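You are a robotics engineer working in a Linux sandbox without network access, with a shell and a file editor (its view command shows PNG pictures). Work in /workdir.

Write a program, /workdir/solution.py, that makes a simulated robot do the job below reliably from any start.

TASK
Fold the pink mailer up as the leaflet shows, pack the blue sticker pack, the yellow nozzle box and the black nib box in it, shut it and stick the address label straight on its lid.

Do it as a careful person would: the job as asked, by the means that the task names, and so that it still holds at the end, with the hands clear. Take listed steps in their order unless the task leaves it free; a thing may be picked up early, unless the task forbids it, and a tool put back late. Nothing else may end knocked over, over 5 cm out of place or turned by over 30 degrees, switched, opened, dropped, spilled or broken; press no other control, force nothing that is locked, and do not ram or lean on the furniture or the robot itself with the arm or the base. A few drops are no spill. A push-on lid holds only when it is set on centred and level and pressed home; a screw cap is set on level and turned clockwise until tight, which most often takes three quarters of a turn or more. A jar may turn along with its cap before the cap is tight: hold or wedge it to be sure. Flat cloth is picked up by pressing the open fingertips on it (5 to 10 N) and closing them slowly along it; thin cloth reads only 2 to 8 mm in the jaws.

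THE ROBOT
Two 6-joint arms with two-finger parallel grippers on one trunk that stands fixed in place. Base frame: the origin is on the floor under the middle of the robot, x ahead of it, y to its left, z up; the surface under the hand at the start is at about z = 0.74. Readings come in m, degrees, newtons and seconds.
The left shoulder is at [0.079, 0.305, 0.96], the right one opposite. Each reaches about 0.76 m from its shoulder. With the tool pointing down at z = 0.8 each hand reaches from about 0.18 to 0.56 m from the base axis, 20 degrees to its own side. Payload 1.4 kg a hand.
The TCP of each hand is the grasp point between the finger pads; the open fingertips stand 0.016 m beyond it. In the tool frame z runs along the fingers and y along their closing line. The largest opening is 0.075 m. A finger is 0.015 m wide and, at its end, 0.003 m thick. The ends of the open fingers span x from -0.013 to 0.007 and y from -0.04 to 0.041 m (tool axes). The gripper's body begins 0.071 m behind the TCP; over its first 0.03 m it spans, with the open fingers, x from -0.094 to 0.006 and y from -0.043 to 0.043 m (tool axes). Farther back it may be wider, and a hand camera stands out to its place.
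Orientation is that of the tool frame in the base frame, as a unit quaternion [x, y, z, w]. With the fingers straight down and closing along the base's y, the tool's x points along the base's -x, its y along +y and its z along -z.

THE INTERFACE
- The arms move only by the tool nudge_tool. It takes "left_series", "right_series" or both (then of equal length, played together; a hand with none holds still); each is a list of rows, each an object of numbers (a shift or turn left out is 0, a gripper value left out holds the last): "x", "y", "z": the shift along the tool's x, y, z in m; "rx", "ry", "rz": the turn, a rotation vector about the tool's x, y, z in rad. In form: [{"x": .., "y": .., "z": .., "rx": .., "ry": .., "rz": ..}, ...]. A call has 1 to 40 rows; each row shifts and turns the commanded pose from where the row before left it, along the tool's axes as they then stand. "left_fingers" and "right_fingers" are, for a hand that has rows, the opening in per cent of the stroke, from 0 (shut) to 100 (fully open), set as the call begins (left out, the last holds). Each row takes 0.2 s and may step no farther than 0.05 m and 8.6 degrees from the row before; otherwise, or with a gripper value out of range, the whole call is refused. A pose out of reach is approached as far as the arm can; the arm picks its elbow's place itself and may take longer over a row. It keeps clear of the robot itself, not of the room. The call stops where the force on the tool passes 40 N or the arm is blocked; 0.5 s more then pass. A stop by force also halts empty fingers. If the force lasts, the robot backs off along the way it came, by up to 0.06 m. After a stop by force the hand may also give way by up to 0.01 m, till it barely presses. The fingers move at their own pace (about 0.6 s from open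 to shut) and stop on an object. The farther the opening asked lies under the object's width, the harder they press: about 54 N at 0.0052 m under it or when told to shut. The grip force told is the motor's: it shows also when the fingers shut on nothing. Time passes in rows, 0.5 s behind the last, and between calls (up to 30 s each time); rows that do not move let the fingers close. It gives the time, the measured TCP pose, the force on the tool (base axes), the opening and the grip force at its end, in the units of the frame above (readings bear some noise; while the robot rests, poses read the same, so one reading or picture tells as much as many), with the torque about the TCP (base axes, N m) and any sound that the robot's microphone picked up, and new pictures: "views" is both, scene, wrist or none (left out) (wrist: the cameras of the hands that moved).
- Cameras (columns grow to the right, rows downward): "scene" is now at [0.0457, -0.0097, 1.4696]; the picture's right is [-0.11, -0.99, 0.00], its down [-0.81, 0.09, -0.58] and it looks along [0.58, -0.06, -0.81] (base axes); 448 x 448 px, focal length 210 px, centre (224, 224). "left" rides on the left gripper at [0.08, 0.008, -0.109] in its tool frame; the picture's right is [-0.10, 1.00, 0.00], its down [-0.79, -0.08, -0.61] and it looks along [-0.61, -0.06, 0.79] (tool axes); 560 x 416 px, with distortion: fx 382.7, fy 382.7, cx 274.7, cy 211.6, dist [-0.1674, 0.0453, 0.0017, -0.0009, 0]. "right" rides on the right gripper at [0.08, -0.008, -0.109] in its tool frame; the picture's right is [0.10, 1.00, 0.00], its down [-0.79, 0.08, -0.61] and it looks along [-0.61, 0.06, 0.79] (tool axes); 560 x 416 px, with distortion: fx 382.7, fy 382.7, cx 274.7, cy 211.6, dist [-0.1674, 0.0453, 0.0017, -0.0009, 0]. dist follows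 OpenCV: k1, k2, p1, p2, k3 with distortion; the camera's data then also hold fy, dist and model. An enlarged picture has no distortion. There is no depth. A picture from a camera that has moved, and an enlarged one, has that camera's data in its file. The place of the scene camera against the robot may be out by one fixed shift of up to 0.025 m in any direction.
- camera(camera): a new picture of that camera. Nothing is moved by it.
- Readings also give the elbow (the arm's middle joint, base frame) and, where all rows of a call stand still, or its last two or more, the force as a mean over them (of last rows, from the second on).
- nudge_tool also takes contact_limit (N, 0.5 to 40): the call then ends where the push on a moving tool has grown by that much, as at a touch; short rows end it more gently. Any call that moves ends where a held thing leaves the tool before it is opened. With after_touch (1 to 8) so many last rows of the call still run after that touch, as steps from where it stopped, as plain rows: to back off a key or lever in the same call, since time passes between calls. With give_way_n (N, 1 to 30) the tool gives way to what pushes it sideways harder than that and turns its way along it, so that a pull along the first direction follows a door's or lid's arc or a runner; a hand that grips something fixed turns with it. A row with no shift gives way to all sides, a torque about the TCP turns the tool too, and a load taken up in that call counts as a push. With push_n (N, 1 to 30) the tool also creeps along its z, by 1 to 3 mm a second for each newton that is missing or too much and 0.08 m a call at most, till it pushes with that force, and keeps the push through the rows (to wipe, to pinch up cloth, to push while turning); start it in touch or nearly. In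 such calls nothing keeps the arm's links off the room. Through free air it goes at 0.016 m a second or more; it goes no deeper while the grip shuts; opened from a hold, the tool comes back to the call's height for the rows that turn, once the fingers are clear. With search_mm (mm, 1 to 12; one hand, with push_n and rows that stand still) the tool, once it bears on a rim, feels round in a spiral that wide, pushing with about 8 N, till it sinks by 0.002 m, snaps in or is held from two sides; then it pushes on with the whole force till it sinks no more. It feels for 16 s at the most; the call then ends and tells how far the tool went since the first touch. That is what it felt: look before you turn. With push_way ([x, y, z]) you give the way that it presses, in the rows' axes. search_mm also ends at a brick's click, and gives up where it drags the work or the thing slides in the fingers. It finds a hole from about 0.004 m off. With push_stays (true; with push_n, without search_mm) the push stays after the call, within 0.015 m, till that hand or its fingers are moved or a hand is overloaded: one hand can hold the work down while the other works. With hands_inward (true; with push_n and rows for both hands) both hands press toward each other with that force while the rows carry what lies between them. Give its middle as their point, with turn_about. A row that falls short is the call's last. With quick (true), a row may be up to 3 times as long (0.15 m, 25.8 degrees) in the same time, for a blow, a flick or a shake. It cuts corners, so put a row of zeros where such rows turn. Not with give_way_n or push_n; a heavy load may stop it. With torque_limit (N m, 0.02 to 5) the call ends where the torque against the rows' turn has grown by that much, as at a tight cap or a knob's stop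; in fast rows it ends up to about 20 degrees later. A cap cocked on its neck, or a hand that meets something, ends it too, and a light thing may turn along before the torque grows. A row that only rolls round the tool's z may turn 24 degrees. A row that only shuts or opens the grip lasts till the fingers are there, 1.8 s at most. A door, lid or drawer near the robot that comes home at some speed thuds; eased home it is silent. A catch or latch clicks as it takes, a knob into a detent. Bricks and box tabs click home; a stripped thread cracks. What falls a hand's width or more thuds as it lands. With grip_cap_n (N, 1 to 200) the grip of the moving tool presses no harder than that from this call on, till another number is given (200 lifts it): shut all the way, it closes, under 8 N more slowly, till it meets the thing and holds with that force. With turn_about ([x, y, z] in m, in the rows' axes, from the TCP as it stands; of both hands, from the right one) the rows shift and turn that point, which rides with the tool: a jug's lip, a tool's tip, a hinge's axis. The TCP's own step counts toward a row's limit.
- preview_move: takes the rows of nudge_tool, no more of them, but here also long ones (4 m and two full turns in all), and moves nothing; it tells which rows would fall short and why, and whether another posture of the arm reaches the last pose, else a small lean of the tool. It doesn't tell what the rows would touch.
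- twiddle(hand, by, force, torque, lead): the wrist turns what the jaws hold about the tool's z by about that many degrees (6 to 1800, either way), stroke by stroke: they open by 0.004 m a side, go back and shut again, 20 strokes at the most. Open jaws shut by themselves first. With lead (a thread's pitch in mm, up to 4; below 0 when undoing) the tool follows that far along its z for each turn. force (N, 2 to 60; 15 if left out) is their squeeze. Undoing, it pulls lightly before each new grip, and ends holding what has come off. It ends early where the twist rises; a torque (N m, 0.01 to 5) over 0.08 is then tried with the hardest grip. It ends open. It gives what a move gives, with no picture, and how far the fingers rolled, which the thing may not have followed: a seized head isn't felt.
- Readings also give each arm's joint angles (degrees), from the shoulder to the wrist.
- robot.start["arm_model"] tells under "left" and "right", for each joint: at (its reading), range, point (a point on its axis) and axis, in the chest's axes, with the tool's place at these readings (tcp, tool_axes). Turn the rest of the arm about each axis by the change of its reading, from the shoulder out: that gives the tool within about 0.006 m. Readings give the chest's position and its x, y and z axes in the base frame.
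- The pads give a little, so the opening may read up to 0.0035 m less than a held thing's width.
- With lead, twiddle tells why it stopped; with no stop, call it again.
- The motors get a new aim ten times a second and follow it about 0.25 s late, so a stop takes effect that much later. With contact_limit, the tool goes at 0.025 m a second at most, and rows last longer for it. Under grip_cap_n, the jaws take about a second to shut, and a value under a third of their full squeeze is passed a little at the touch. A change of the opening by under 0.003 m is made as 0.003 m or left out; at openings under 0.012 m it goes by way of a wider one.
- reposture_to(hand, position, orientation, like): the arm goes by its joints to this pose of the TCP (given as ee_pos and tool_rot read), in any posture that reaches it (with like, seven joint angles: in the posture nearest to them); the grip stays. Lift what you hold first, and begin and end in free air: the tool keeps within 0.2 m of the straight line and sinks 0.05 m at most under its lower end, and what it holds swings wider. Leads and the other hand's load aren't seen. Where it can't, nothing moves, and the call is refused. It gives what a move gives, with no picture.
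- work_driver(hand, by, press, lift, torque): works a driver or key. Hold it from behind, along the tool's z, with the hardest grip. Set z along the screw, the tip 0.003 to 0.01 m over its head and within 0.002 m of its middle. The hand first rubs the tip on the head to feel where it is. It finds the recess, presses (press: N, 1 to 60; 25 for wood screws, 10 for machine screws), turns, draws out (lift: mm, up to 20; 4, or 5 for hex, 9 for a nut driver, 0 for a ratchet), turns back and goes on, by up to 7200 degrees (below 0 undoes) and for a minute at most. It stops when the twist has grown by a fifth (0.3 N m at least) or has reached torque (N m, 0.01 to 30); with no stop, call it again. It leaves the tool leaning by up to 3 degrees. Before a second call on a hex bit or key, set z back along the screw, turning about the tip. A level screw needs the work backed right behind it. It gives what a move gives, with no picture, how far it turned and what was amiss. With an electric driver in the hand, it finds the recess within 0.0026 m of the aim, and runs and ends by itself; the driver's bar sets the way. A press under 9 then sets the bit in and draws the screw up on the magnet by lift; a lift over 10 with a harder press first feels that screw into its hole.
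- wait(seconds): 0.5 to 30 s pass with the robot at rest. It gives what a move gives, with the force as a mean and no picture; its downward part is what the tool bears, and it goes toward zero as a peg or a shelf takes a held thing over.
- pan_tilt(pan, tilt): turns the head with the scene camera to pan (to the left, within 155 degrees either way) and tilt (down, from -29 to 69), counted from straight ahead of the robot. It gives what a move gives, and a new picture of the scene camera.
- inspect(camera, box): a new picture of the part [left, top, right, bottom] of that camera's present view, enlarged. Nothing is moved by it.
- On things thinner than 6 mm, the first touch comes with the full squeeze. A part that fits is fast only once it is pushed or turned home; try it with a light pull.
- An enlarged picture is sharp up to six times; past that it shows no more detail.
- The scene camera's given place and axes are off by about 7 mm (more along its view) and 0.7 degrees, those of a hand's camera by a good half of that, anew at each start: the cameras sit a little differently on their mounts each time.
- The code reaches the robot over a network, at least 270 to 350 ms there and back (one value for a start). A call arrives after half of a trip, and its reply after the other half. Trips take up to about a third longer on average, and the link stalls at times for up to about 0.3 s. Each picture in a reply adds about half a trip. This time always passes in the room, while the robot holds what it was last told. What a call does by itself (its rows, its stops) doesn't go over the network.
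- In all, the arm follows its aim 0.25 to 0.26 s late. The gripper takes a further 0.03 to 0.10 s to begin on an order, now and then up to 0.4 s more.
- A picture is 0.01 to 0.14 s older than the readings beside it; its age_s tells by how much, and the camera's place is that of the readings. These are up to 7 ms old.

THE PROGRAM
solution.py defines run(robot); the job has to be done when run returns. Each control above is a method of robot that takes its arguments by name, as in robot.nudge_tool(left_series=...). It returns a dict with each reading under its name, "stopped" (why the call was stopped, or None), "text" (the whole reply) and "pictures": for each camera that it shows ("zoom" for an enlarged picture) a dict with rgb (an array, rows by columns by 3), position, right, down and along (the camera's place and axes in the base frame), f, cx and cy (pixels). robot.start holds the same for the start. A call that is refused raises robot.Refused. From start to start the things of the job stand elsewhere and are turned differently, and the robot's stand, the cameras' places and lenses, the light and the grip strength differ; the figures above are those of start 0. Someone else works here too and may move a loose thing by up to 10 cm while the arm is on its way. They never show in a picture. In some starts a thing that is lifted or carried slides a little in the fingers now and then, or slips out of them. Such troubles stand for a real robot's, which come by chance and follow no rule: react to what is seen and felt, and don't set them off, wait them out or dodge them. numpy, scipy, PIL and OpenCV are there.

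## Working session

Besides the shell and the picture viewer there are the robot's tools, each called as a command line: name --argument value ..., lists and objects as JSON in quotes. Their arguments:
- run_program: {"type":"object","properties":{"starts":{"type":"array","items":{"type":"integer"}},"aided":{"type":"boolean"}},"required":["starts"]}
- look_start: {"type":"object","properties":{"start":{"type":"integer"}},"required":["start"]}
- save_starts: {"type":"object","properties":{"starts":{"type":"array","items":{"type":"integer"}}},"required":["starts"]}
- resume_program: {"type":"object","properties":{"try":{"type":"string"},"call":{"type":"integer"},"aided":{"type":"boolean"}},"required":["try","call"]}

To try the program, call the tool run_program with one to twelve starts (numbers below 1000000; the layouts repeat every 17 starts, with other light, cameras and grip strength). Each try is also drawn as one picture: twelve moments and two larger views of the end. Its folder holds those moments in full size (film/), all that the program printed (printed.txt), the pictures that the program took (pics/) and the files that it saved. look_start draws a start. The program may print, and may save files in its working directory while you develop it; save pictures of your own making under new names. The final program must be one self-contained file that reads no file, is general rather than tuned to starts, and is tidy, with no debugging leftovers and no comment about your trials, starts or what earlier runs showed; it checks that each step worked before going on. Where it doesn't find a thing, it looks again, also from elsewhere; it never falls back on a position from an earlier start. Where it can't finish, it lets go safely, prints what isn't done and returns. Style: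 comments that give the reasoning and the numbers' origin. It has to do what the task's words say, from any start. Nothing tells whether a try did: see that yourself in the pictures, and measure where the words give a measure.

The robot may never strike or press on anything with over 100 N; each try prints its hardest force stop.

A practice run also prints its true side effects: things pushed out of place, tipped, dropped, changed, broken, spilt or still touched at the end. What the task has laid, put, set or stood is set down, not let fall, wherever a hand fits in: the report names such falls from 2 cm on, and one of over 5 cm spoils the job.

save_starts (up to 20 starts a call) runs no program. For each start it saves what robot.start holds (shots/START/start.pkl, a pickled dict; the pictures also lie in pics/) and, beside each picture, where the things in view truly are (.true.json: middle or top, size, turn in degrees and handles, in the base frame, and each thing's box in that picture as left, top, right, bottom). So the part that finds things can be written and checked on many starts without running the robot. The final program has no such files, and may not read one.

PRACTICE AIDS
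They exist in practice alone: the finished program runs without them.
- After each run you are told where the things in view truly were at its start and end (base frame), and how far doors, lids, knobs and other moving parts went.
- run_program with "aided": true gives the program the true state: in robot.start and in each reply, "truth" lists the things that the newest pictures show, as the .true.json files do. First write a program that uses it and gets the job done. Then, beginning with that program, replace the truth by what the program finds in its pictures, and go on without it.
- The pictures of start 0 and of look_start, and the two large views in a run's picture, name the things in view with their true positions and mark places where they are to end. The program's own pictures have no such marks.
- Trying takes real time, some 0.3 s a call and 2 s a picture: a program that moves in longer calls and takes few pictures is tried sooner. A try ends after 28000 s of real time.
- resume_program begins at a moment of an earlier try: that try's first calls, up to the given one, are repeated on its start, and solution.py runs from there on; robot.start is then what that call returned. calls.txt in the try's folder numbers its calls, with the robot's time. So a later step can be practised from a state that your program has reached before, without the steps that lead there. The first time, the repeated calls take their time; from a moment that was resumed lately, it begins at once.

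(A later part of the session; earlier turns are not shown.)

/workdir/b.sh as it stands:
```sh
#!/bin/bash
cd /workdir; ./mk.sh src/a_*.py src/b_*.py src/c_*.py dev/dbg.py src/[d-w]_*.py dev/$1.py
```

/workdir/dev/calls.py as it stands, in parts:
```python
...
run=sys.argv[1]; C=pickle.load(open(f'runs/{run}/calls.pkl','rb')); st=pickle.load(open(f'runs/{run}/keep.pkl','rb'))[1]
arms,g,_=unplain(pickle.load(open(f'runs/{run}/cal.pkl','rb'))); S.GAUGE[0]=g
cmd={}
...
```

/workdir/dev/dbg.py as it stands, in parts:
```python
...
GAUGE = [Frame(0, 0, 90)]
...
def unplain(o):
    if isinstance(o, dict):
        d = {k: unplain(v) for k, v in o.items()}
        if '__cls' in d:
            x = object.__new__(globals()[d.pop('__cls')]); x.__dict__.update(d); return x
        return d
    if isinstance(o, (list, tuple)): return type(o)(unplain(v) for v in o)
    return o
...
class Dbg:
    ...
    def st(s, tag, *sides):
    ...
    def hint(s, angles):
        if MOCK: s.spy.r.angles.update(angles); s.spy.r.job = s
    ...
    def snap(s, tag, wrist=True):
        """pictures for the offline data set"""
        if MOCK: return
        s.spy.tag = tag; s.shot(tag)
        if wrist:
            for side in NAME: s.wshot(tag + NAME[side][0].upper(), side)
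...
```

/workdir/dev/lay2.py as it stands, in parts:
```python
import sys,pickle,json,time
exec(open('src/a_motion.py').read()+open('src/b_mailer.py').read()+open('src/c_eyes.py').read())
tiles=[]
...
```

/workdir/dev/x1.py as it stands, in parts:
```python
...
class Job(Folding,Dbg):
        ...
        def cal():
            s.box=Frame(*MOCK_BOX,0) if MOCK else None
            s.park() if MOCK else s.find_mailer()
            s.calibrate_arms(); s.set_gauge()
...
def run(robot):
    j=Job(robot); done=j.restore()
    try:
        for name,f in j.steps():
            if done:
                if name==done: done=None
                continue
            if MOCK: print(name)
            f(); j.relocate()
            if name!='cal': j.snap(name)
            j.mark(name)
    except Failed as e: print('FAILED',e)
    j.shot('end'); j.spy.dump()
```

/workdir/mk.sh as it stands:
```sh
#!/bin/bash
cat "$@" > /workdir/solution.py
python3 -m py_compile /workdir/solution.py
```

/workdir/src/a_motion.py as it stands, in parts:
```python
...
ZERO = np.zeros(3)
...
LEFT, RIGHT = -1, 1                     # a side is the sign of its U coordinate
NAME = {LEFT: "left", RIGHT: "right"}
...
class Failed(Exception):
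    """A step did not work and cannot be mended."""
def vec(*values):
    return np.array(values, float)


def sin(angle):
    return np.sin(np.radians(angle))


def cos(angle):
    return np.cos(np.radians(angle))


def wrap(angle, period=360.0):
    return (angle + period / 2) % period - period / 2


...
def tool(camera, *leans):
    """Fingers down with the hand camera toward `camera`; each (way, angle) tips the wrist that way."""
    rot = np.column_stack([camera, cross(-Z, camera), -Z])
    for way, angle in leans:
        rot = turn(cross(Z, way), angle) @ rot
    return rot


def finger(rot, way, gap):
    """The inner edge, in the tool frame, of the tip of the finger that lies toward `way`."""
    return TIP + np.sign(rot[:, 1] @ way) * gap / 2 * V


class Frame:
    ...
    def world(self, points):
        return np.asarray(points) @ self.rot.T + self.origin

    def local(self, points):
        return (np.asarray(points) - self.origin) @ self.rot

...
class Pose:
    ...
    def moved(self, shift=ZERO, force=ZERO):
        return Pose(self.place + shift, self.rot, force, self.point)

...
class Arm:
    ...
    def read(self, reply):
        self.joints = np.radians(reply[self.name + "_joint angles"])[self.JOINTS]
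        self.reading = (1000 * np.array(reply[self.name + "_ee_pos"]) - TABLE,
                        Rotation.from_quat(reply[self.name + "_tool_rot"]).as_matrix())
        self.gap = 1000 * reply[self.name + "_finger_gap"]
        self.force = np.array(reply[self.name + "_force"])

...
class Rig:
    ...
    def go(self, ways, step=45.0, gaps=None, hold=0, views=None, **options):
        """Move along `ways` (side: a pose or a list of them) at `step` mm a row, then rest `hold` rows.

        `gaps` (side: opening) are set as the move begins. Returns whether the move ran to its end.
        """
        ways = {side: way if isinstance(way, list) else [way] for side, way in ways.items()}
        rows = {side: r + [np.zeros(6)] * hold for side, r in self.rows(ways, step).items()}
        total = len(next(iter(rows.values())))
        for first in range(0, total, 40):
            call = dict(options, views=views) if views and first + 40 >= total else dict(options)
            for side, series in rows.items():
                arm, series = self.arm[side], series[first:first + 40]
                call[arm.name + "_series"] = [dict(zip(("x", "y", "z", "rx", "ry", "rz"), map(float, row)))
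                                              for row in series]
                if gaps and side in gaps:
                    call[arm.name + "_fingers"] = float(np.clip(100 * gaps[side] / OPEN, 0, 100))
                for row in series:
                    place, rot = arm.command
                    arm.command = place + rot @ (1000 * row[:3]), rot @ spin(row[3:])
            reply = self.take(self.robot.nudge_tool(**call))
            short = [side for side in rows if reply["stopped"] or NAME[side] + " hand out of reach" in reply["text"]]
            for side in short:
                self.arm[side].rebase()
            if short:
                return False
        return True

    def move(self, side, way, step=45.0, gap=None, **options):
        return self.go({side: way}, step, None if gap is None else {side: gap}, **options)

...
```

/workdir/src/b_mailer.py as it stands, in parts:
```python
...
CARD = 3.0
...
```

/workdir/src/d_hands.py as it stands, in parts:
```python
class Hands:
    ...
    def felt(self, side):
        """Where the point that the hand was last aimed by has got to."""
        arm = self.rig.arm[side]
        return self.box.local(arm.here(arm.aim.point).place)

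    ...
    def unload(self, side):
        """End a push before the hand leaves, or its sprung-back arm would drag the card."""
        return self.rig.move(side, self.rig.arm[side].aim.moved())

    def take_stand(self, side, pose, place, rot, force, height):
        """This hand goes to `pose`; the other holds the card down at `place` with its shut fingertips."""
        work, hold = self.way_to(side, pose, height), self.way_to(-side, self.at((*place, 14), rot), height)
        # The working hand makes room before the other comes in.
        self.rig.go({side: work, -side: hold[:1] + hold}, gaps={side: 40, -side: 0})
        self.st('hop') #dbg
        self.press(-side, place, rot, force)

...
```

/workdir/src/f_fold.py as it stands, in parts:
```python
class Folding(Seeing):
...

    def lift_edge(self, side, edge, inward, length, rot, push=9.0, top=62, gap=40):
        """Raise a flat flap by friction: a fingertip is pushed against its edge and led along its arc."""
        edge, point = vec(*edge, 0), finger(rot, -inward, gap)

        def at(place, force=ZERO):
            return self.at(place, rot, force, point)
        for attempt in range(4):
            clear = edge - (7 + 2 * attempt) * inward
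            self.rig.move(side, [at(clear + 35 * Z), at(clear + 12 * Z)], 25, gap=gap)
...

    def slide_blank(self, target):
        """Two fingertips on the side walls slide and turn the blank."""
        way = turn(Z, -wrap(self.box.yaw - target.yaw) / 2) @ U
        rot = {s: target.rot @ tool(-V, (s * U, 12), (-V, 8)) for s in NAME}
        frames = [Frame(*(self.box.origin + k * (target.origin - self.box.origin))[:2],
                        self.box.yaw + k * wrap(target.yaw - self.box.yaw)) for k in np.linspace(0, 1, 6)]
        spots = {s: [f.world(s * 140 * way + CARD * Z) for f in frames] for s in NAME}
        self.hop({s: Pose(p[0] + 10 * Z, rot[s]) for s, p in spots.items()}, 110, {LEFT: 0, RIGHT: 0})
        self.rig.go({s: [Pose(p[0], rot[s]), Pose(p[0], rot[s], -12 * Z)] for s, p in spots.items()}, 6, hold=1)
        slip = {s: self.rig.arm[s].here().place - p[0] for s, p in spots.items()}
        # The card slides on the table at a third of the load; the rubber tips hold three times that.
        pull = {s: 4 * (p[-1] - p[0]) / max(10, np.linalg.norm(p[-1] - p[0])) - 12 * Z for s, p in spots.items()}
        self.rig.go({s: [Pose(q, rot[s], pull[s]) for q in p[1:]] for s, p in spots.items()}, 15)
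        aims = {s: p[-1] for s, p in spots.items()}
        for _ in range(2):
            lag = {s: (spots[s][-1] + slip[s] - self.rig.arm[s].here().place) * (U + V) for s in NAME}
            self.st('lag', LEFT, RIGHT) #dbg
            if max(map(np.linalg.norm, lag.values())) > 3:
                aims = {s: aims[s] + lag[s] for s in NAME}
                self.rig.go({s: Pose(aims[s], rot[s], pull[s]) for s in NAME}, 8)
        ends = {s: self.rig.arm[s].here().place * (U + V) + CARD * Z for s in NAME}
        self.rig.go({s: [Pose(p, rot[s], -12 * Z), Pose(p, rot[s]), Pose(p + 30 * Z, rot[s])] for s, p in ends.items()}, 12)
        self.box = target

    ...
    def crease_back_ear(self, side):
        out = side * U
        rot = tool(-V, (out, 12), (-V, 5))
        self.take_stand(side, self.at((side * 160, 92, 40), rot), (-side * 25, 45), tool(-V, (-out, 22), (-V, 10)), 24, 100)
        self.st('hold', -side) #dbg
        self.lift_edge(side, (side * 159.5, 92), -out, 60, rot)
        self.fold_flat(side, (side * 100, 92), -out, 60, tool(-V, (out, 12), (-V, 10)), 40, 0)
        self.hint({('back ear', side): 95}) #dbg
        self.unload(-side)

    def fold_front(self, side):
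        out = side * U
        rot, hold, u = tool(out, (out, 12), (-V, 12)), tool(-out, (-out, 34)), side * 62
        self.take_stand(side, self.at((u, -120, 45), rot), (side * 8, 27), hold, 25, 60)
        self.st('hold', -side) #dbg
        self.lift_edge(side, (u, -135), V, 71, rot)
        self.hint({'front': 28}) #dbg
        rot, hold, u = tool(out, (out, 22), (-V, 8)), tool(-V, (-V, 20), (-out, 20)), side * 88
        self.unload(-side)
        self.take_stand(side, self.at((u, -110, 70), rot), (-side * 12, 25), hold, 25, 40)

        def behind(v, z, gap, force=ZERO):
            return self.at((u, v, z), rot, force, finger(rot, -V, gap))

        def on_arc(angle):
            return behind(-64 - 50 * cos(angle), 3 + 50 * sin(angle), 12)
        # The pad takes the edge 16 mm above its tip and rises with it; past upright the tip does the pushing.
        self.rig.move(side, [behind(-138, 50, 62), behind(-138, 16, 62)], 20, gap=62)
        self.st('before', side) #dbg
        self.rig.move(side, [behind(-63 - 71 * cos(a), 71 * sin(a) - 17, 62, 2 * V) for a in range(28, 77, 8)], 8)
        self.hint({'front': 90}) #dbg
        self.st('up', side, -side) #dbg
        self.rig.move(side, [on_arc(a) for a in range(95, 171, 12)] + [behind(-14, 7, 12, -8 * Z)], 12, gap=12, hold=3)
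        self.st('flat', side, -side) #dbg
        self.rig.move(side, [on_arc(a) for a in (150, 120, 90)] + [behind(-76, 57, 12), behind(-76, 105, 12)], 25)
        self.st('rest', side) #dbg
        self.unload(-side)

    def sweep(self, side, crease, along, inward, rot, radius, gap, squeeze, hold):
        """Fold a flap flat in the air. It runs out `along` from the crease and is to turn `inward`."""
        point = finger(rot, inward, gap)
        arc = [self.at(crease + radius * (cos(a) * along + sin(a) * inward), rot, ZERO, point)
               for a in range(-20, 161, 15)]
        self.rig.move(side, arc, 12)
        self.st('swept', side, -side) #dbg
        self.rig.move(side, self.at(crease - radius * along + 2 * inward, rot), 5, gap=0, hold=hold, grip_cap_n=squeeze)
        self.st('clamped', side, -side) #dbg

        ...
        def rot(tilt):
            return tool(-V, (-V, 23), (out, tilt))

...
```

View /workdir/runs/028_start9/film.png

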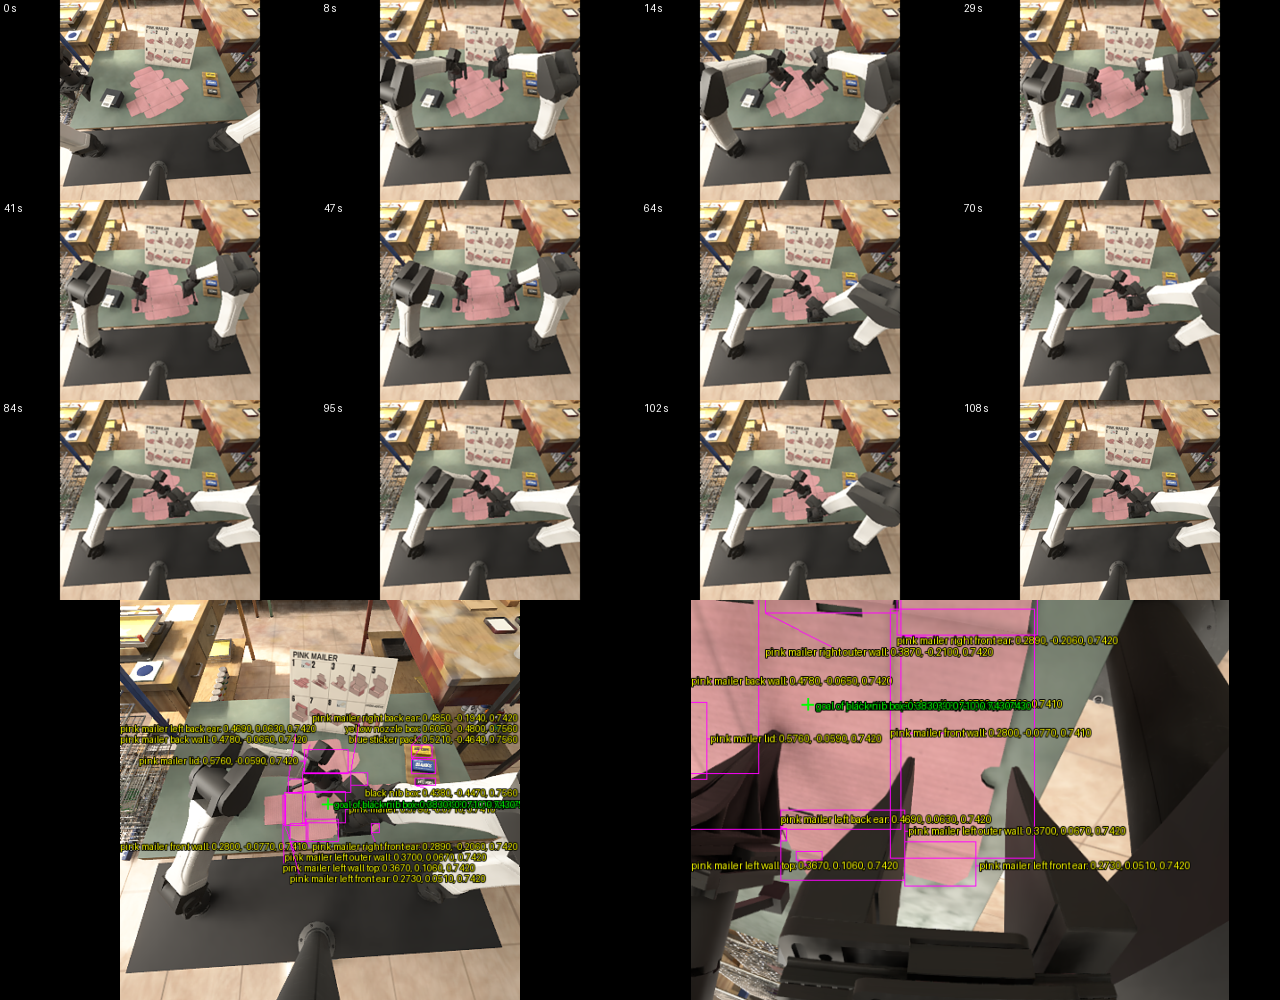

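```bash
cd /workdir; grep -n "pickle.dump(plain" dev/dbg.py | cut -c1-250; ls -t runs/028_start9 | head -12 | tr '\n' ' '; python3 - <<'E'
s=open('/workdir/dev/calls.py').read()
s=s.replace("arms,g,_=unplain(pickle.load(open(f'runs/{run}/cal.pkl','rb'))); S.GAUGE[0]=g","import glob\nn=run.split('start')[1].split('_')[0]; t0=os.path.getmtime(f'runs/{run}/log.txt')\nd,arms,*_=unplain(pickle.load(open(min(glob.glob(f'state/{n}_*'),key=lambda f:abs(os.path.getmtime(f)-t0)),'rb'))); S.GAUGE[0]=d['gauge']")
open('/workdir/dev/calls.py','w').write(s)
E
echo; python3 dev/calls.py 028_start9 24 34; python3 dev/calls.py 028_start14 27 39
```

```text
107:        pickle.dump(plain((d, s.rig.arm, e, s.spy.n, name)), open('/workdir/state/%d_%.1f.pkl' % (START, s.spy.last['t']), 'wb'))
film calls.pkl keep.pkl v_04_end.png pics log.txt v_03_dragR.png v_02_dragL.png v_01_drag.png printed.txt solution.py calls.txt 
24 l 28 tip [ 7.3 28.  13.9] cmd-read [ 0.7 -1.   0.1] [ 0.1  0.  -0.1] F [ 0.1 -0.   1.9] T [-0.5  0.6  0.1] g 0 z [-34.  -0.] 
24 r 28 tip [  61.9 -120.5   44.2] cmd-read [0.1 0.5 0.8] [-0.1 -0.2  0.2] F [ 0.4 -0.1  1.2] T [0.  0.2 0.1] g 40 z [ 12.1 -11.8] 
25 l 3 tip [ 6.4 26.   6.2] cmd-read [-5.5 -3.3 -9.9] [-0.3  1.6  0.3] F [-3.  -1.6 14. ] T [-0.4  1.7  0.1] g 0 z [-33.9   0.5] 
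26 l 4 tip [ 3.8 24.1  4. ] cmd-read [-26.3 -15.6 -24.1] [-3.   6.9  1.1] F [-1.1 -0.6 21.3] T [-0.2  2.2  0.8] g 0 z [-33.6   0.6] 
27 r 2 tip [  62.6 -122.4   13.9] cmd-read [-0.6 -0.1  2.2] [-0.2 -0.2  0.1] F [1.1 0.3 2.8] T [-0.3 -0.5  0.3] g 40 z [ 12.2 -11.9] 
28 r 4 tip [  65.7 -125.     4. ] cmd-read [-1.4 -1.  -1.4] [-0.3  0.4  0.2] F [ 1.4 -3.1 30.3] T [-9.7 -3.4  0. ] g 40 z [ 11.2 -11.4] 
29 r 12 tip [  66.7 -120.5    4.7] cmd-read [-11.8  32.1   9.3] [8.  2.2 0.5] F [-0.5 -7.8 27.7] T [-11.3  -3.8  -0.2] g 41 z [10.6 -9.7] 
30 r 13 tip [ 63.6 -70.7  69.6] cmd-read [-0.4 -0.4 -0.1] [-0.2  0.1  0.3] F [ 0.1 -1.1 -0.6] T [ 0.7  0.4 -0.3] g 40 z [ 11.8 -15.2] 
31 r 5 tip [  64.1 -112.5   73.3] cmd-read [ 0.6 -1.6  1.4] [-0.2 -0.1 -0.4] F [-1.5  2.7 -1. ] T [ 0.2 -0.1  0.3] g 40 z [ 11.9 -12. ] 
32 r 3 tip [  60.  -125.2   13.7] cmd-read [-0.2 -0.3  2.5] [ 0.   0.1 -0.3] F [0.5 0.3 2.4] T [-0.1 -0.5  0.3] g 40 z [ 11.8 -11.8] 
33 r 4 tip [  64.3 -128.2    2.8] cmd-read [-2.2 -0.9 -0.1] [-0.2  0.8  0.1] F [ 3.2 -4.4 29.6] T [-8.  -2.8  0.4] g 40 z [ 10.6 -11.4] 
34 r 12 tip [  65.4 -123.3    4.2] cmd-read [-12.1  33.9   8.9] [8.6 2.2 0.9] F [  3.2 -12.7  33.9] T [-11.5  -2.7  -0.3] g 41 z [10.2 -9.3] 
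27 l 2 tip [ -62.9 -125.4   16.3] cmd-read [ 0.9  3.  -0.1] [ 0.2  0.1 -0.1] F [-1.3 -0.2  2.5] T [-0.5  0.9 -0.2] g 40 z [-12.1 -11.6] 
28 l 3 tip [ -62.9 -124.6    1.3] cmd-read [ 0.9  2.2 -4.2] [ 0.1 -0.5 -0.2] F [-3.6 -8.4 23.3] T [4.1 0.  0. ] g 40 z [-11.5 -11.7] 
29 l 12 tip [ -64.3 -121.6    1.4] cmd-read [ 8.2 30.4  2. ] [ 6.8 -1.4 -0.7] F [ -2.  -18.1  32.4] T [ 4.8 -0.4  0.2] g 39 z [-11.2 -10.2] 
30 l 13 tip [-63.1 -90.6  58. ] cmd-read [ 2.2 16.   3.4] [ 3.7  0.2 -0.2] F [-1.7 -6.7 -1.8] T [ 0.2 -0.3  0. ] g 40 z [-11.9 -11.1] 
31 l 5 tip [ -61.7 -116.9   69. ] cmd-read [ 0.6  0.8 -1.1] [-0.   0.1  0.3] F [ 1.4  1.5 -0.6] T [-0.1 -0.4 -0.1] g 40 z [-11.9 -11.9] 
32 r 5 tip [-6.7 25.3  8.3] cmd-read [-0.7  0.6 -2.1] [ 0.  -0.1  0.1] F [-0.2  3.9  1.6] T [-1.  -0.2  0.2] g 0 z [34.1  0.5] 
33 l 17 tip [ -86.  -114.9   69.9] cmd-read [0.9 2.4 0.1] [ 0.  -0.2 -0. ] F [ 1.4  2.  -1.2] T [0.1 0.5 0.4] g 40 z [-21.7  -7.8] 
33 r 17 tip [13.4 24.  16. ] cmd-read [-0.8  0.3 -2.1] [-0.3 -0.2 -0.3] F [-1.3  2.3 -0.8] T [-0.5 -0.1 -0.1] g 0 z [ 19.4 -19.8] 
34 r 3 tip [15.5 21.4  5. ] cmd-read [ 4.3 -3.1 -7.8] [-0.9 -1.2 -0.1] F [ 4.6 -2.7 15.3] T [-0.1 -0.9 -0.2] g 0 z [ 18.7 -19.4] 
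35 r 4 tip [17.7 18.6  2.8] cmd-read [ 25.8 -20.  -20.4] [-4.3 -6.5  0.2] F [ 2.3 -1.1 21.9] T [-0.4 -0.4  0.2] g 0 z [ 18.5 -19.1] 
36 l 3 tip [ -85.8 -112.    21.1] cmd-read [ 0.8  2.2 -0.8] [ 0.1 -0.3 -0.2] F [ 0.2 -1.2  3. ] T [-0.7  0.5  0.5] g 62 z [-21.5  -7.8] 
37 l 14 tip [-85.9 -70.5  54.1] cmd-read [ 2.6 25.3  4.4] [ 6.   0.1 -0.3] F [-2.1 -9.5  3. ] T [-0.9  0.1  0. ] g 62 z [-22.2  -3.9] 
38 l 12 tip [-84.7 -70.6  16.8] cmd-read [0. 0. 0.] [0. 0. 0.] F [ 0.6 -0.2 -1.8] T [ 0.2 -0.3 -0.8] g 11 z [-22.4   1.8] stopped in row 8 (left hand): the held thing left the tool; the commanded pose is now the measured one
39 l 9 tip [ -69.9 -100.9  105.4] cmd-read [ 1.2 -2.7  0.5] [-1.6  0.1 -0.2] F [-0.4  0.2 -1.5] T [ 0.7 -0.6 -0.3] g 11 z [-20.3 -12.7] 
```

```bash
cd /workdir; python3 - <<'E'
s=open('src/f_fold.py').read()
i=s.index("    def lift_edge"); j=s.index("    def slide_blank")
s=s[:i]+'''    def meet_edge(self, side, at, edge, inward, clearance, push):
        """Bring a fingertip against a flat flap's edge at table level and push. Returns where it bears."""
        arm, clear = self.rig.arm[side], edge - clearance * inward
        self.rig.move(side, [at(clear + 30 * Z), at(clear + 9 * Z)], 25, gap=44, hold=1)
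        aim = clear + (clear + 9 * Z - self.felt(side))
        overhang = self.box.world(edge)[0] < self.table_edge - 8
        free = arm.force[2]
        for height in (-3,) if overhang else (0.5, -1, -2.5, -4, -5.5):
            self.rig.move(side, at(aim + height * Z), 4, hold=1)
            if arm.force[2] - free > 4:
                break
        self.st('touch', side) #dbg
        # The arm is stiff along the fingers, so the rubber tip sticks to the table until it is eased off;
        # eased too far or too early, the push would shoot it over the card.
        touch = self.felt(side)
        aim = aim + height * Z + (clearance + 1) * inward
        for _ in range(6):
            self.rig.move(side, at(aim, push * inward - 2 * Z), 3, hold=1)
            self.st('edge', side) #dbg
            if overhang or arm.force[2] - free < 8:
                break
            aim = aim + np.clip((arm.force[2] - free) / 12, 0.8, 2) * Z
        return aim * Z + self.felt(side) * (U + V) if (self.felt(side) - touch) @ inward < clearance + 11 else None

    def lift_edge(self, side, edge, inward, length, rot, push=9.0, top=64):
        """Raise a flat flap by friction: a fingertip is pushed against its edge and led along its arc."""
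        point = finger(rot, -inward, 44)

        def at(place, force=ZERO):
            return self.at(place, rot, force, point)

        def arc(angle):
            radial, up = cos(angle) * inward - sin(angle) * Z, sin(angle) * inward + cos(angle) * Z
            return at(start + length * (inward - radial), push * radial + min(angle / 8, 1.5) * up - Z)
        for clearance in (4, 6, 3, 8, 5, 10):
            start, lifted = self.meet_edge(side, at, vec(*edge, 0), inward, clearance, push), False
            if start is not None:
                self.rig.move(side, [arc(a) for a in (2, 5, 8, 12, 16, 21, 26, *range(32, top + 1, 6))])
                self.st('top', side, -side) #dbg
                # A tip that has slipped off springs inward by the 20 mm or so that the push bends the arm.
                aim = self.rig.arm[side].aim
                lifted = (self.box.local(aim.place) - self.felt(side)) @ self.box.rot.T @ aim.force > -6 * push
            aim = self.rig.arm[side].aim
            self.rig.move(side, [aim.moved(force=aim.force / 3), aim.moved(self.box.rot @ (8 * Z - 30 * inward))], 12)
            if lifted:
                return
        raise Failed("a flap does not lift off the table")

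    def fold_flat(self, side, crease, inward, length, rot, hold):
        """Push a half raised flap over until it lies on the card: only then does it rest upright."""
        crease, radius = vec(*crease, CARD), length - 21

        def under_edge(angle, depth):
            return self.at(crease - (length * cos(angle) + 4) * inward + (length * sin(angle) - depth) * Z, rot)

        def on_arc(angle):
            return self.at(crease + radius * (sin(angle) * Z - cos(angle) * inward), rot)
        self.rig.move(side, self.at(crease - (length + 8) * inward + 55 * Z, rot), 25, gap=0, hold=2)
        # The tips rise with the flap's edge at first: sliding up their side it would lock by friction.
        self.rig.move(side, [self.at(crease - (length + 8) * inward + 4 * Z, rot)]
                      + [under_edge(*step) for step in ((18, 15), (30, 16), (42, 15), (54, 15), (66, 16), (78, 18))], 10)
        self.st('78', side, -side) #dbg
        self.rig.move(side, [on_arc(a) for a in range(92, 170, 12)]
                      + [self.at(crease + radius * inward + 4 * Z, rot, -8 * Z)], 10, hold=hold)
        self.st('flat', side, -side) #dbg
        self.rig.move(side, [on_arc(a) for a in (150, 120, 90)] + [self.at(crease - 25 * inward + radius * Z, rot),
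                                                                     self.at(crease - 25 * inward + 95 * Z, rot)], 25)
        self.st('rest', side) #dbg

'''+s[j:]
s=s.replace("tool(-V, (out, 12), (-V, 10)), 40, 0)","tool(-V, (out, 12), (-V, 10)), 5)")
i=s.index("        rot, hold, u = tool(out, (out, 22), (-V, 8))"); j=s.index("    def sweep")
s=s[:i]+'''        rot, hold, u = tool(out, (out, 22), (-V, 10)), tool(-V, (-V, 20), (-out, 20)), side * 88
        self.unload(-side)
        self.take_stand(side, self.at((u, -135, 70), rot), (-side * 12, 27), hold, 25, 40)
        self.hint({'front': 60}) #dbg
        self.fold_flat(side, (u, -64), V, 71, rot, 3)
        self.hint({'front': 90}) #dbg
        self.unload(-side)

'''+s[j:]
s=s.replace("self.box.origin + k * (target.origin - self.box.origin))[:2],\n                        self.box.yaw + k * wrap(target.yaw - self.box.yaw)) for k in np.linspace(0, 1, 6)]","self.box.origin + k * (target.origin - self.box.origin))[:2],\n                        self.box.yaw + k * wrap(target.yaw - self.box.yaw)) for k in np.linspace(0, 1.2, 7)]")
s=s.replace("            self.st('lag', LEFT, RIGHT) #dbg\n","")
s=s.replace("rot, hold, u = tool(out, (out, 12), (-V, 12)), tool(-out","rot, hold, u = tool(out, (out, 14), (-V, 13)), tool(-out")
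open('src/f_fold.py','w').write(s)
s=open('src/a_motion.py').read()
s=s.replace('''short = [side for side in rows if reply["stopped"] or NAME[side] + " hand out of reach" in reply["text"]]''','''short = [side for side in NAME if reply["stopped"] or NAME[side] + " hand out of reach" in reply["text"]]''')
open('src/a_motion.py','w').write(s)
s=open('dev/x1.py').read()
s=s.replace("if name!='cal': j.snap(name)","if name!='cal': j.snap(name,False)")
open('dev/x1.py','w').write(s)
E
sed -i 's/^STOP=.*/STOP=99 if MOCK else 5/' dev/x1.py; ./b.sh x1; python3 dev/mock.py 9 360,-74 | grep -v "^[a-zA-Z]*$"
```

```text
target 200 [360. -74.   0.] 0
  hop trunk=15(r:plate/1)
  touch trunk=21(r:m6/1)
  edge trunk=24(r:m6/1)
  hop trunk=9(r:f+b/1)
  78 trunk=0(r:plate/1)
  flat arms=29(plate/f-b)
  wall held plates=0(r:f+b/front)
  clamped plates=0(l:f+b/front)
  wall held plates=0(l:f+b/front)
  clamped plates=0(r:f-b/front)
  hold card=10(l:plate/('back ear', -1))
  hop card=10(l:plate/('back ear', -1))
  ready card=0(l:plate/tuck) plates=0(l:f-b/tuck)
  0 plates=0(l:f+b/('front ear', -1))
  0 plates=0(r:f+b/('front ear', 1))
time 311
```

run_program --starts '[9,14,0]' --aided true

```text
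start 9: the program ran to its end; ended at 160 s after 72 calls; force stops 0; side effects: none; picture: runs/029_start9/film.png
truly, at the start (base frame, m): pink mailer middle [0.432, -0.023, 0.741], turned -64.0 degrees; blue sticker pack middle [0.521, -0.464, 0.756], turned -101.0 degrees; pink mailer inside top [0.435, -0.022, 0.743], turned -64.0 degrees; yellow nozzle box middle [0.605, -0.48, 0.756], turned -101.0 degrees; black nib box middle [0.438, -0.447, 0.756], turned -101.0 degrees; address label middle [0.372, 0.33, 0.815], turned -106.0 degrees; label feeder middle [0.409, 0.319, 0.777], turned -106.0 degrees; pink mailer left inner wall middle [0.339, 0.172, 0.741], turned to 0.0 degrees (shut 90.0, open 0.0); pink mailer left wall top middle [0.355, 0.137, 0.741], turned to 0.0 degrees (shut 90.0, open 0.0); order goods board middle [0.521, -0.464, 0.744], turned -101.0 degrees; pink mailer left outer wall middle [0.372, 0.102, 0.741], turned to 0.0 degrees (shut 90.0, open 0.0); pink mailer left back ear middle [0.465, 0.135, 0.741], turned to 0.0 degrees (shut 90.0, open 0.0); pink mailer left front ear middle [0.288, 0.05, 0.741], turned to -0.0 degrees (shut 90.0, open 0.0); pink mailer left lid wing middle [0.559, 0.169, 0.741], turned to 0.0 degrees (shut 90.0, open 0.0)
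truly, at the end (base frame, m): pink mailer middle [0.381, -0.077, 0.741], turned -85.0 degrees; blue sticker pack middle [0.521, -0.464, 0.756], turned -101.0 degrees; pink mailer inside top [0.385, -0.076, 0.743], turned -85.0 degrees; black nib box middle [0.438, -0.447, 0.756], turned -101.0 degrees; address label middle [0.372, 0.33, 0.815], turned -106.0 degrees; pink mailer left front ear middle [0.273, 0.044, 0.742], turned to 0.2 degrees (shut 90.0, open 0.0); pink mailer front wall middle [0.282, -0.084, 0.742], turned to 0.2 degrees (shut 90.0, open 0.0); pink mailer left outer wall middle [0.37, 0.062, 0.742], turned to 0.1 degrees (shut 90.0, open 0.0); pink mailer right front ear middle [0.294, -0.213, 0.742], turned to 0.1 degrees (shut 90.0, open 0.0); pink mailer left wall top middle [0.367, 0.101, 0.742], turned to 0.4 degrees (shut 90.0, open 0.0); pink mailer right outer wall middle [0.392, -0.215, 0.742], turned to 0.0 degrees (shut 90.0, open 0.0); pink mailer right wall top middle [0.395, -0.254, 0.742], turned to 0.1 degrees (shut 90.0, open 0.0); pink mailer left inner wall middle [0.364, 0.139, 0.742], turned to -0.0 degrees (shut 90.0, open 0.0); pink mailer left back ear middle [0.469, 0.06, 0.742], turned to 0.3 degrees (shut 90.0, open 0.0); pink mailer back wall middle [0.481, -0.069, 0.742], turned to 0.0 degrees (shut 90.0, open 0.0); pink mailer right inner wall middle [0.398, -0.292, 0.742], turned to -0.1 degrees (shut 90.0, open 0.0)
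truly, parts that move: pink mailer left inner wall turns from 90 (shut) to 0 (open) degrees: 0 at the start, 0 to 0 on the way, -0 at the end; pink mailer left wall top turns from 90 (shut) to 0 (open) degrees: 0 at the start, 0 to 0.8 on the way, 0.4 at the end; pink mailer left outer wall turns from 90 (shut) to 0 (open) degrees: 0 at the start, 0 to 0.5 on the way, 0.1 at the end; pink mailer left back ear turns from 90 (shut) to 0 (open) degrees: 0 at the start, 0 to 0.3 on the way, 0.3 at the end; pink mailer left front ear turns from 90 (shut) to 0 (open) degrees: -0 at the start, -0 to 0.2 on the way, 0.2 at the end; pink mailer left lid wing turns from 90 (shut) to 0 (open) degrees: 0 at the start, 0 to 0 on the way, 0 at the end; pink mailer right front ear turns from 90 (shut) to 0 (open) degrees: -0 at the start, -0 to 0.1 on the way, 0.1 at the end; pink mailer right inner wall turns from 90 (shut) to 0 (open) degrees: 0 at the start, -0.1 to 0 on the way, -0.1 at the end

start 14: the program ran to its end; ended at 114 s after 50 calls; force stops 1, the hardest at 40 N; side effects: none; picture: runs/029_start14/film.png
truly, at the start (base frame, m): pink mailer middle [0.415, 0.064, 0.741], turned -97.0 degrees; blue sticker pack middle [0.549, -0.402, 0.756], turned 63.0 degrees; pink mailer inside top [0.419, 0.063, 0.743], turned -97.0 degrees; yellow nozzle box middle [0.473, -0.364, 0.756], turned 63.0 degrees; black nib box middle [0.624, -0.441, 0.756], turned 63.0 degrees; address label middle [0.474, 0.411, 0.815], turned -117.0 degrees; label feeder middle [0.508, 0.394, 0.777], turned -117.0 degrees; pink mailer left inner wall middle [0.442, 0.278, 0.741], turned to 0.0 degrees (shut 90.0, open 0.0); pink mailer left front ear middle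 [0.334, 0.204, 0.741], turned to -0.0 degrees (shut 90.0, open 0.0); pink mailer left wall top middle [0.437, 0.24, 0.741], turned to 0.0 degrees (shut 90.0, open 0.0); pink mailer left outer wall middle [0.432, 0.202, 0.741], turned to 0.0 degrees (shut 90.0, open 0.0); order goods board middle [0.549, -0.402, 0.744], turned 63.0 degrees; pink mailer left back ear middle [0.529, 0.179, 0.741], turned to 0.0 degrees (shut 90.0, open 0.0); pink mailer front wall middle [0.317, 0.076, 0.741], turned to 0.0 degrees (shut 90.0, open 0.0)
truly, at the end (base frame, m): pink mailer middle [0.363, -0.001, 0.741], turned -90.0 degrees; blue sticker pack middle [0.549, -0.402, 0.756], turned 63.0 degrees; pink mailer inside top [0.367, -0.001, 0.743], turned -90.0 degrees; yellow nozzle box middle [0.473, -0.364, 0.756], turned 63.0 degrees; black nib box middle [0.624, -0.441, 0.756], turned 63.0 degrees; address label middle [0.474, 0.411, 0.815], turned -117.0 degrees; pink mailer left front ear middle [0.268, 0.128, 0.755], turned to 0.2 degrees (shut 90.0, open 0.0); pink mailer front wall middle [0.267, -0.001, 0.755], turned to 23.1 degrees (shut 90.0, open 0.0); pink mailer left outer wall middle [0.364, 0.138, 0.742], turned to 0.0 degrees (shut 90.0, open 0.0); pink mailer right front ear middle [0.268, -0.13, 0.755], turned to 0.0 degrees (shut 90.0, open 0.0); pink mailer left wall top middle [0.364, 0.177, 0.742], turned to 0.8 degrees (shut 90.0, open 0.0); pink mailer right outer wall middle [0.363, -0.14, 0.742], turned to 0.0 degrees (shut 90.0, open 0.0); pink mailer right wall top middle [0.363, -0.179, 0.742], turned to 0.3 degrees (shut 90.0, open 0.0); pink mailer left inner wall middle [0.364, 0.215, 0.742], turned to -0.1 degrees (shut 90.0, open 0.0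); pink mailer left back ear middle [0.462, 0.127, 0.742], turned to 0.2 degrees (shut 90.0, open 0.0); pink mailer right inner wall middle [0.363, -0.217, 0.742], turned to -0.0 degrees (shut 90.0, open 0.0)
truly, parts that move: pink mailer left inner wall turns from 90 (shut) to 0 (open) degrees: 0 at the start, -0.1 to 0 on the way, -0.1 at the end; pink mailer left front ear turns from 90 (shut) to 0 (open) degrees: -0 at the start, -0 to 0.2 on the way, 0.2 at the end; pink mailer left wall top turns from 90 (shut) to 0 (open) degrees: 0 at the start, 0 to 1 on the way, 0.8 at the end; pink mailer left outer wall turns from 90 (shut) to 0 (open) degrees: 0 at the start, 0 to 0.2 on the way, 0 at the end; pink mailer left back ear turns from 90 (shut) to 0 (open) degrees: 0 at the start, 0 to 0.2 on the way, 0.2 at the end; pink mailer front wall turns from 90 (shut) to 0 (open) degrees: 0 at the start, 0 to 52.7 on the way, 23.1 at the end; pink mailer right inner wall turns from 90 (shut) to 0 (open) degrees: 0 at the start, 0 to 0 on the way, -0 at the end; pink mailer right wall top turns from 90 (shut) to 0 (open) degrees: 0 at the start, 0 to 0.4 on the way, 0.3 at the end

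start 0: the program ran to its end; ended at 146 s after 64 calls; force stops 1, the hardest at 40 N; side effects: none; picture: runs/029_start0/film.png
truly, at the start (base frame, m): pink mailer middle [0.367, -0.044, 0.741], turned -120.0 degrees; blue sticker pack middle [0.459, -0.447, 0.756], turned 165.0 degrees; pink mailer inside top [0.371, -0.046, 0.743], turned -120.0 degrees; yellow nozzle box middle [0.436, -0.529, 0.756], turned 165.0 degrees; black nib box middle [0.482, -0.366, 0.756], turned 165.0 degrees; address label middle [0.432, 0.34, 0.815], turned -102.0 degrees; label feeder middle [0.469, 0.331, 0.777], turned -102.0 degrees; pink mailer right inner wall middle [0.258, -0.231, 0.741], turned to 0.0 degrees (shut 90.0, open 0.0); pink mailer right wall top middle [0.277, -0.198, 0.741], turned to 0.0 degrees (shut 90.0, open 0.0); pink mailer right outer wall middle [0.297, -0.164, 0.741], turned to 0.0 degrees (shut 90.0, open 0.0); pink mailer right back ear middle [0.387, -0.205, 0.741], turned to 0.0 degrees (shut 90.0, open 0.0); pink mailer right front ear middle [0.218, -0.106, 0.741], turned to -0.0 degrees (shut 90.0, open 0.0); pink mailer right lid wing middle [0.478, -0.247, 0.741], turned to 0.0 degrees (shut 90.0, open 0.0); pink mailer back wall middle [0.453, -0.095, 0.741], turned to -0.0 degrees (shut 90.0, open 0.0); pink mailer left front ear middle [0.348, 0.116, 0.741], turned to -0.0 degrees (shut 90.0, open 0.0); order goods board middle [0.459, -0.447, 0.744], turned 165.0 degrees
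truly, at the end (base frame, m): pink mailer middle [0.384, 0.011, 0.741], turned -90.0 degrees; blue sticker pack middle [0.459, -0.447, 0.756], turned 165.0 degrees; pink mailer inside top [0.388, 0.011, 0.743], turned -90.0 degrees; yellow nozzle box middle [0.436, -0.529, 0.756], turned 165.0 degrees; black nib box middle [0.482, -0.366, 0.756], turned 165.0 degrees; pink mailer left front ear middle [0.286, 0.14, 0.742], turned to 0.0 degrees (shut 90.0, open 0.0); pink mailer front wall middle [0.285, 0.011, 0.742], turned to 1.1 degrees (shut 90.0, open 0.0); pink mailer left outer wall middle [0.384, 0.15, 0.742], turned to 0.1 degrees (shut 90.0, open 0.0); pink mailer right front ear middle [0.286, -0.118, 0.742], turned to 0.1 degrees (shut 90.0, open 0.0); pink mailer left wall top middle [0.384, 0.189, 0.742], turned to 0.2 degrees (shut 90.0, open 0.0); pink mailer right outer wall middle [0.385, -0.128, 0.742], turned to 0.1 degrees (shut 90.0, open 0.0); pink mailer right wall top middle [0.385, -0.167, 0.742], turned to 0.8 degrees (shut 90.0, open 0.0); pink mailer left inner wall middle [0.384, 0.227, 0.742], turned to -0.0 degrees (shut 90.0, open 0.0); pink mailer left back ear middle [0.482, 0.14, 0.742], turned to 0.1 degrees (shut 90.0, open 0.0); pink mailer back wall middle [0.484, 0.011, 0.742], turned to 0.0 degrees (shut 90.0, open 0.0); pink mailer right inner wall middle [0.385, -0.205, 0.742], turned to 0.0 degrees (shut 90.0, open 0.0)
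truly, parts that move: pink mailer right inner wall turns from 90 (shut) to 0 (open) degrees: 0 at the start, 0 to 0.1 on the way, 0 at the end; pink mailer right wall top turns from 90 (shut) to 0 (open) degrees: 0 at the start, 0 to 1.2 on the way, 0.8 at the end; pink mailer right outer wall turns from 90 (shut) to 0 (open) degrees: 0 at the start, 0 to 0.3 on the way, 0.1 at the end; pink mailer right back ear turns from 90 (shut) to 0 (open) degrees: 0 at the start, 0 to 0.2 on the way, 0.2 at the end; pink mailer right front ear turns from 90 (shut) to 0 (open) degrees: -0 at the start, -0 to 0.1 on the way, 0.1 at the end; pink mailer right lid wing turns from 90 (shut) to 0 (open) degrees: 0 at the start, 0 to 0 on the way, 0 at the end; pink mailer back wall turns from 90 (shut) to 0 (open) degrees: -0 at the start, -0 to -0 on the way, 0 at the end; pink mailer left front ear turns from 90 (shut) to 0 (open) degrees: -0 at the start, -0 to 0.1 on the way, 0 at the end
```

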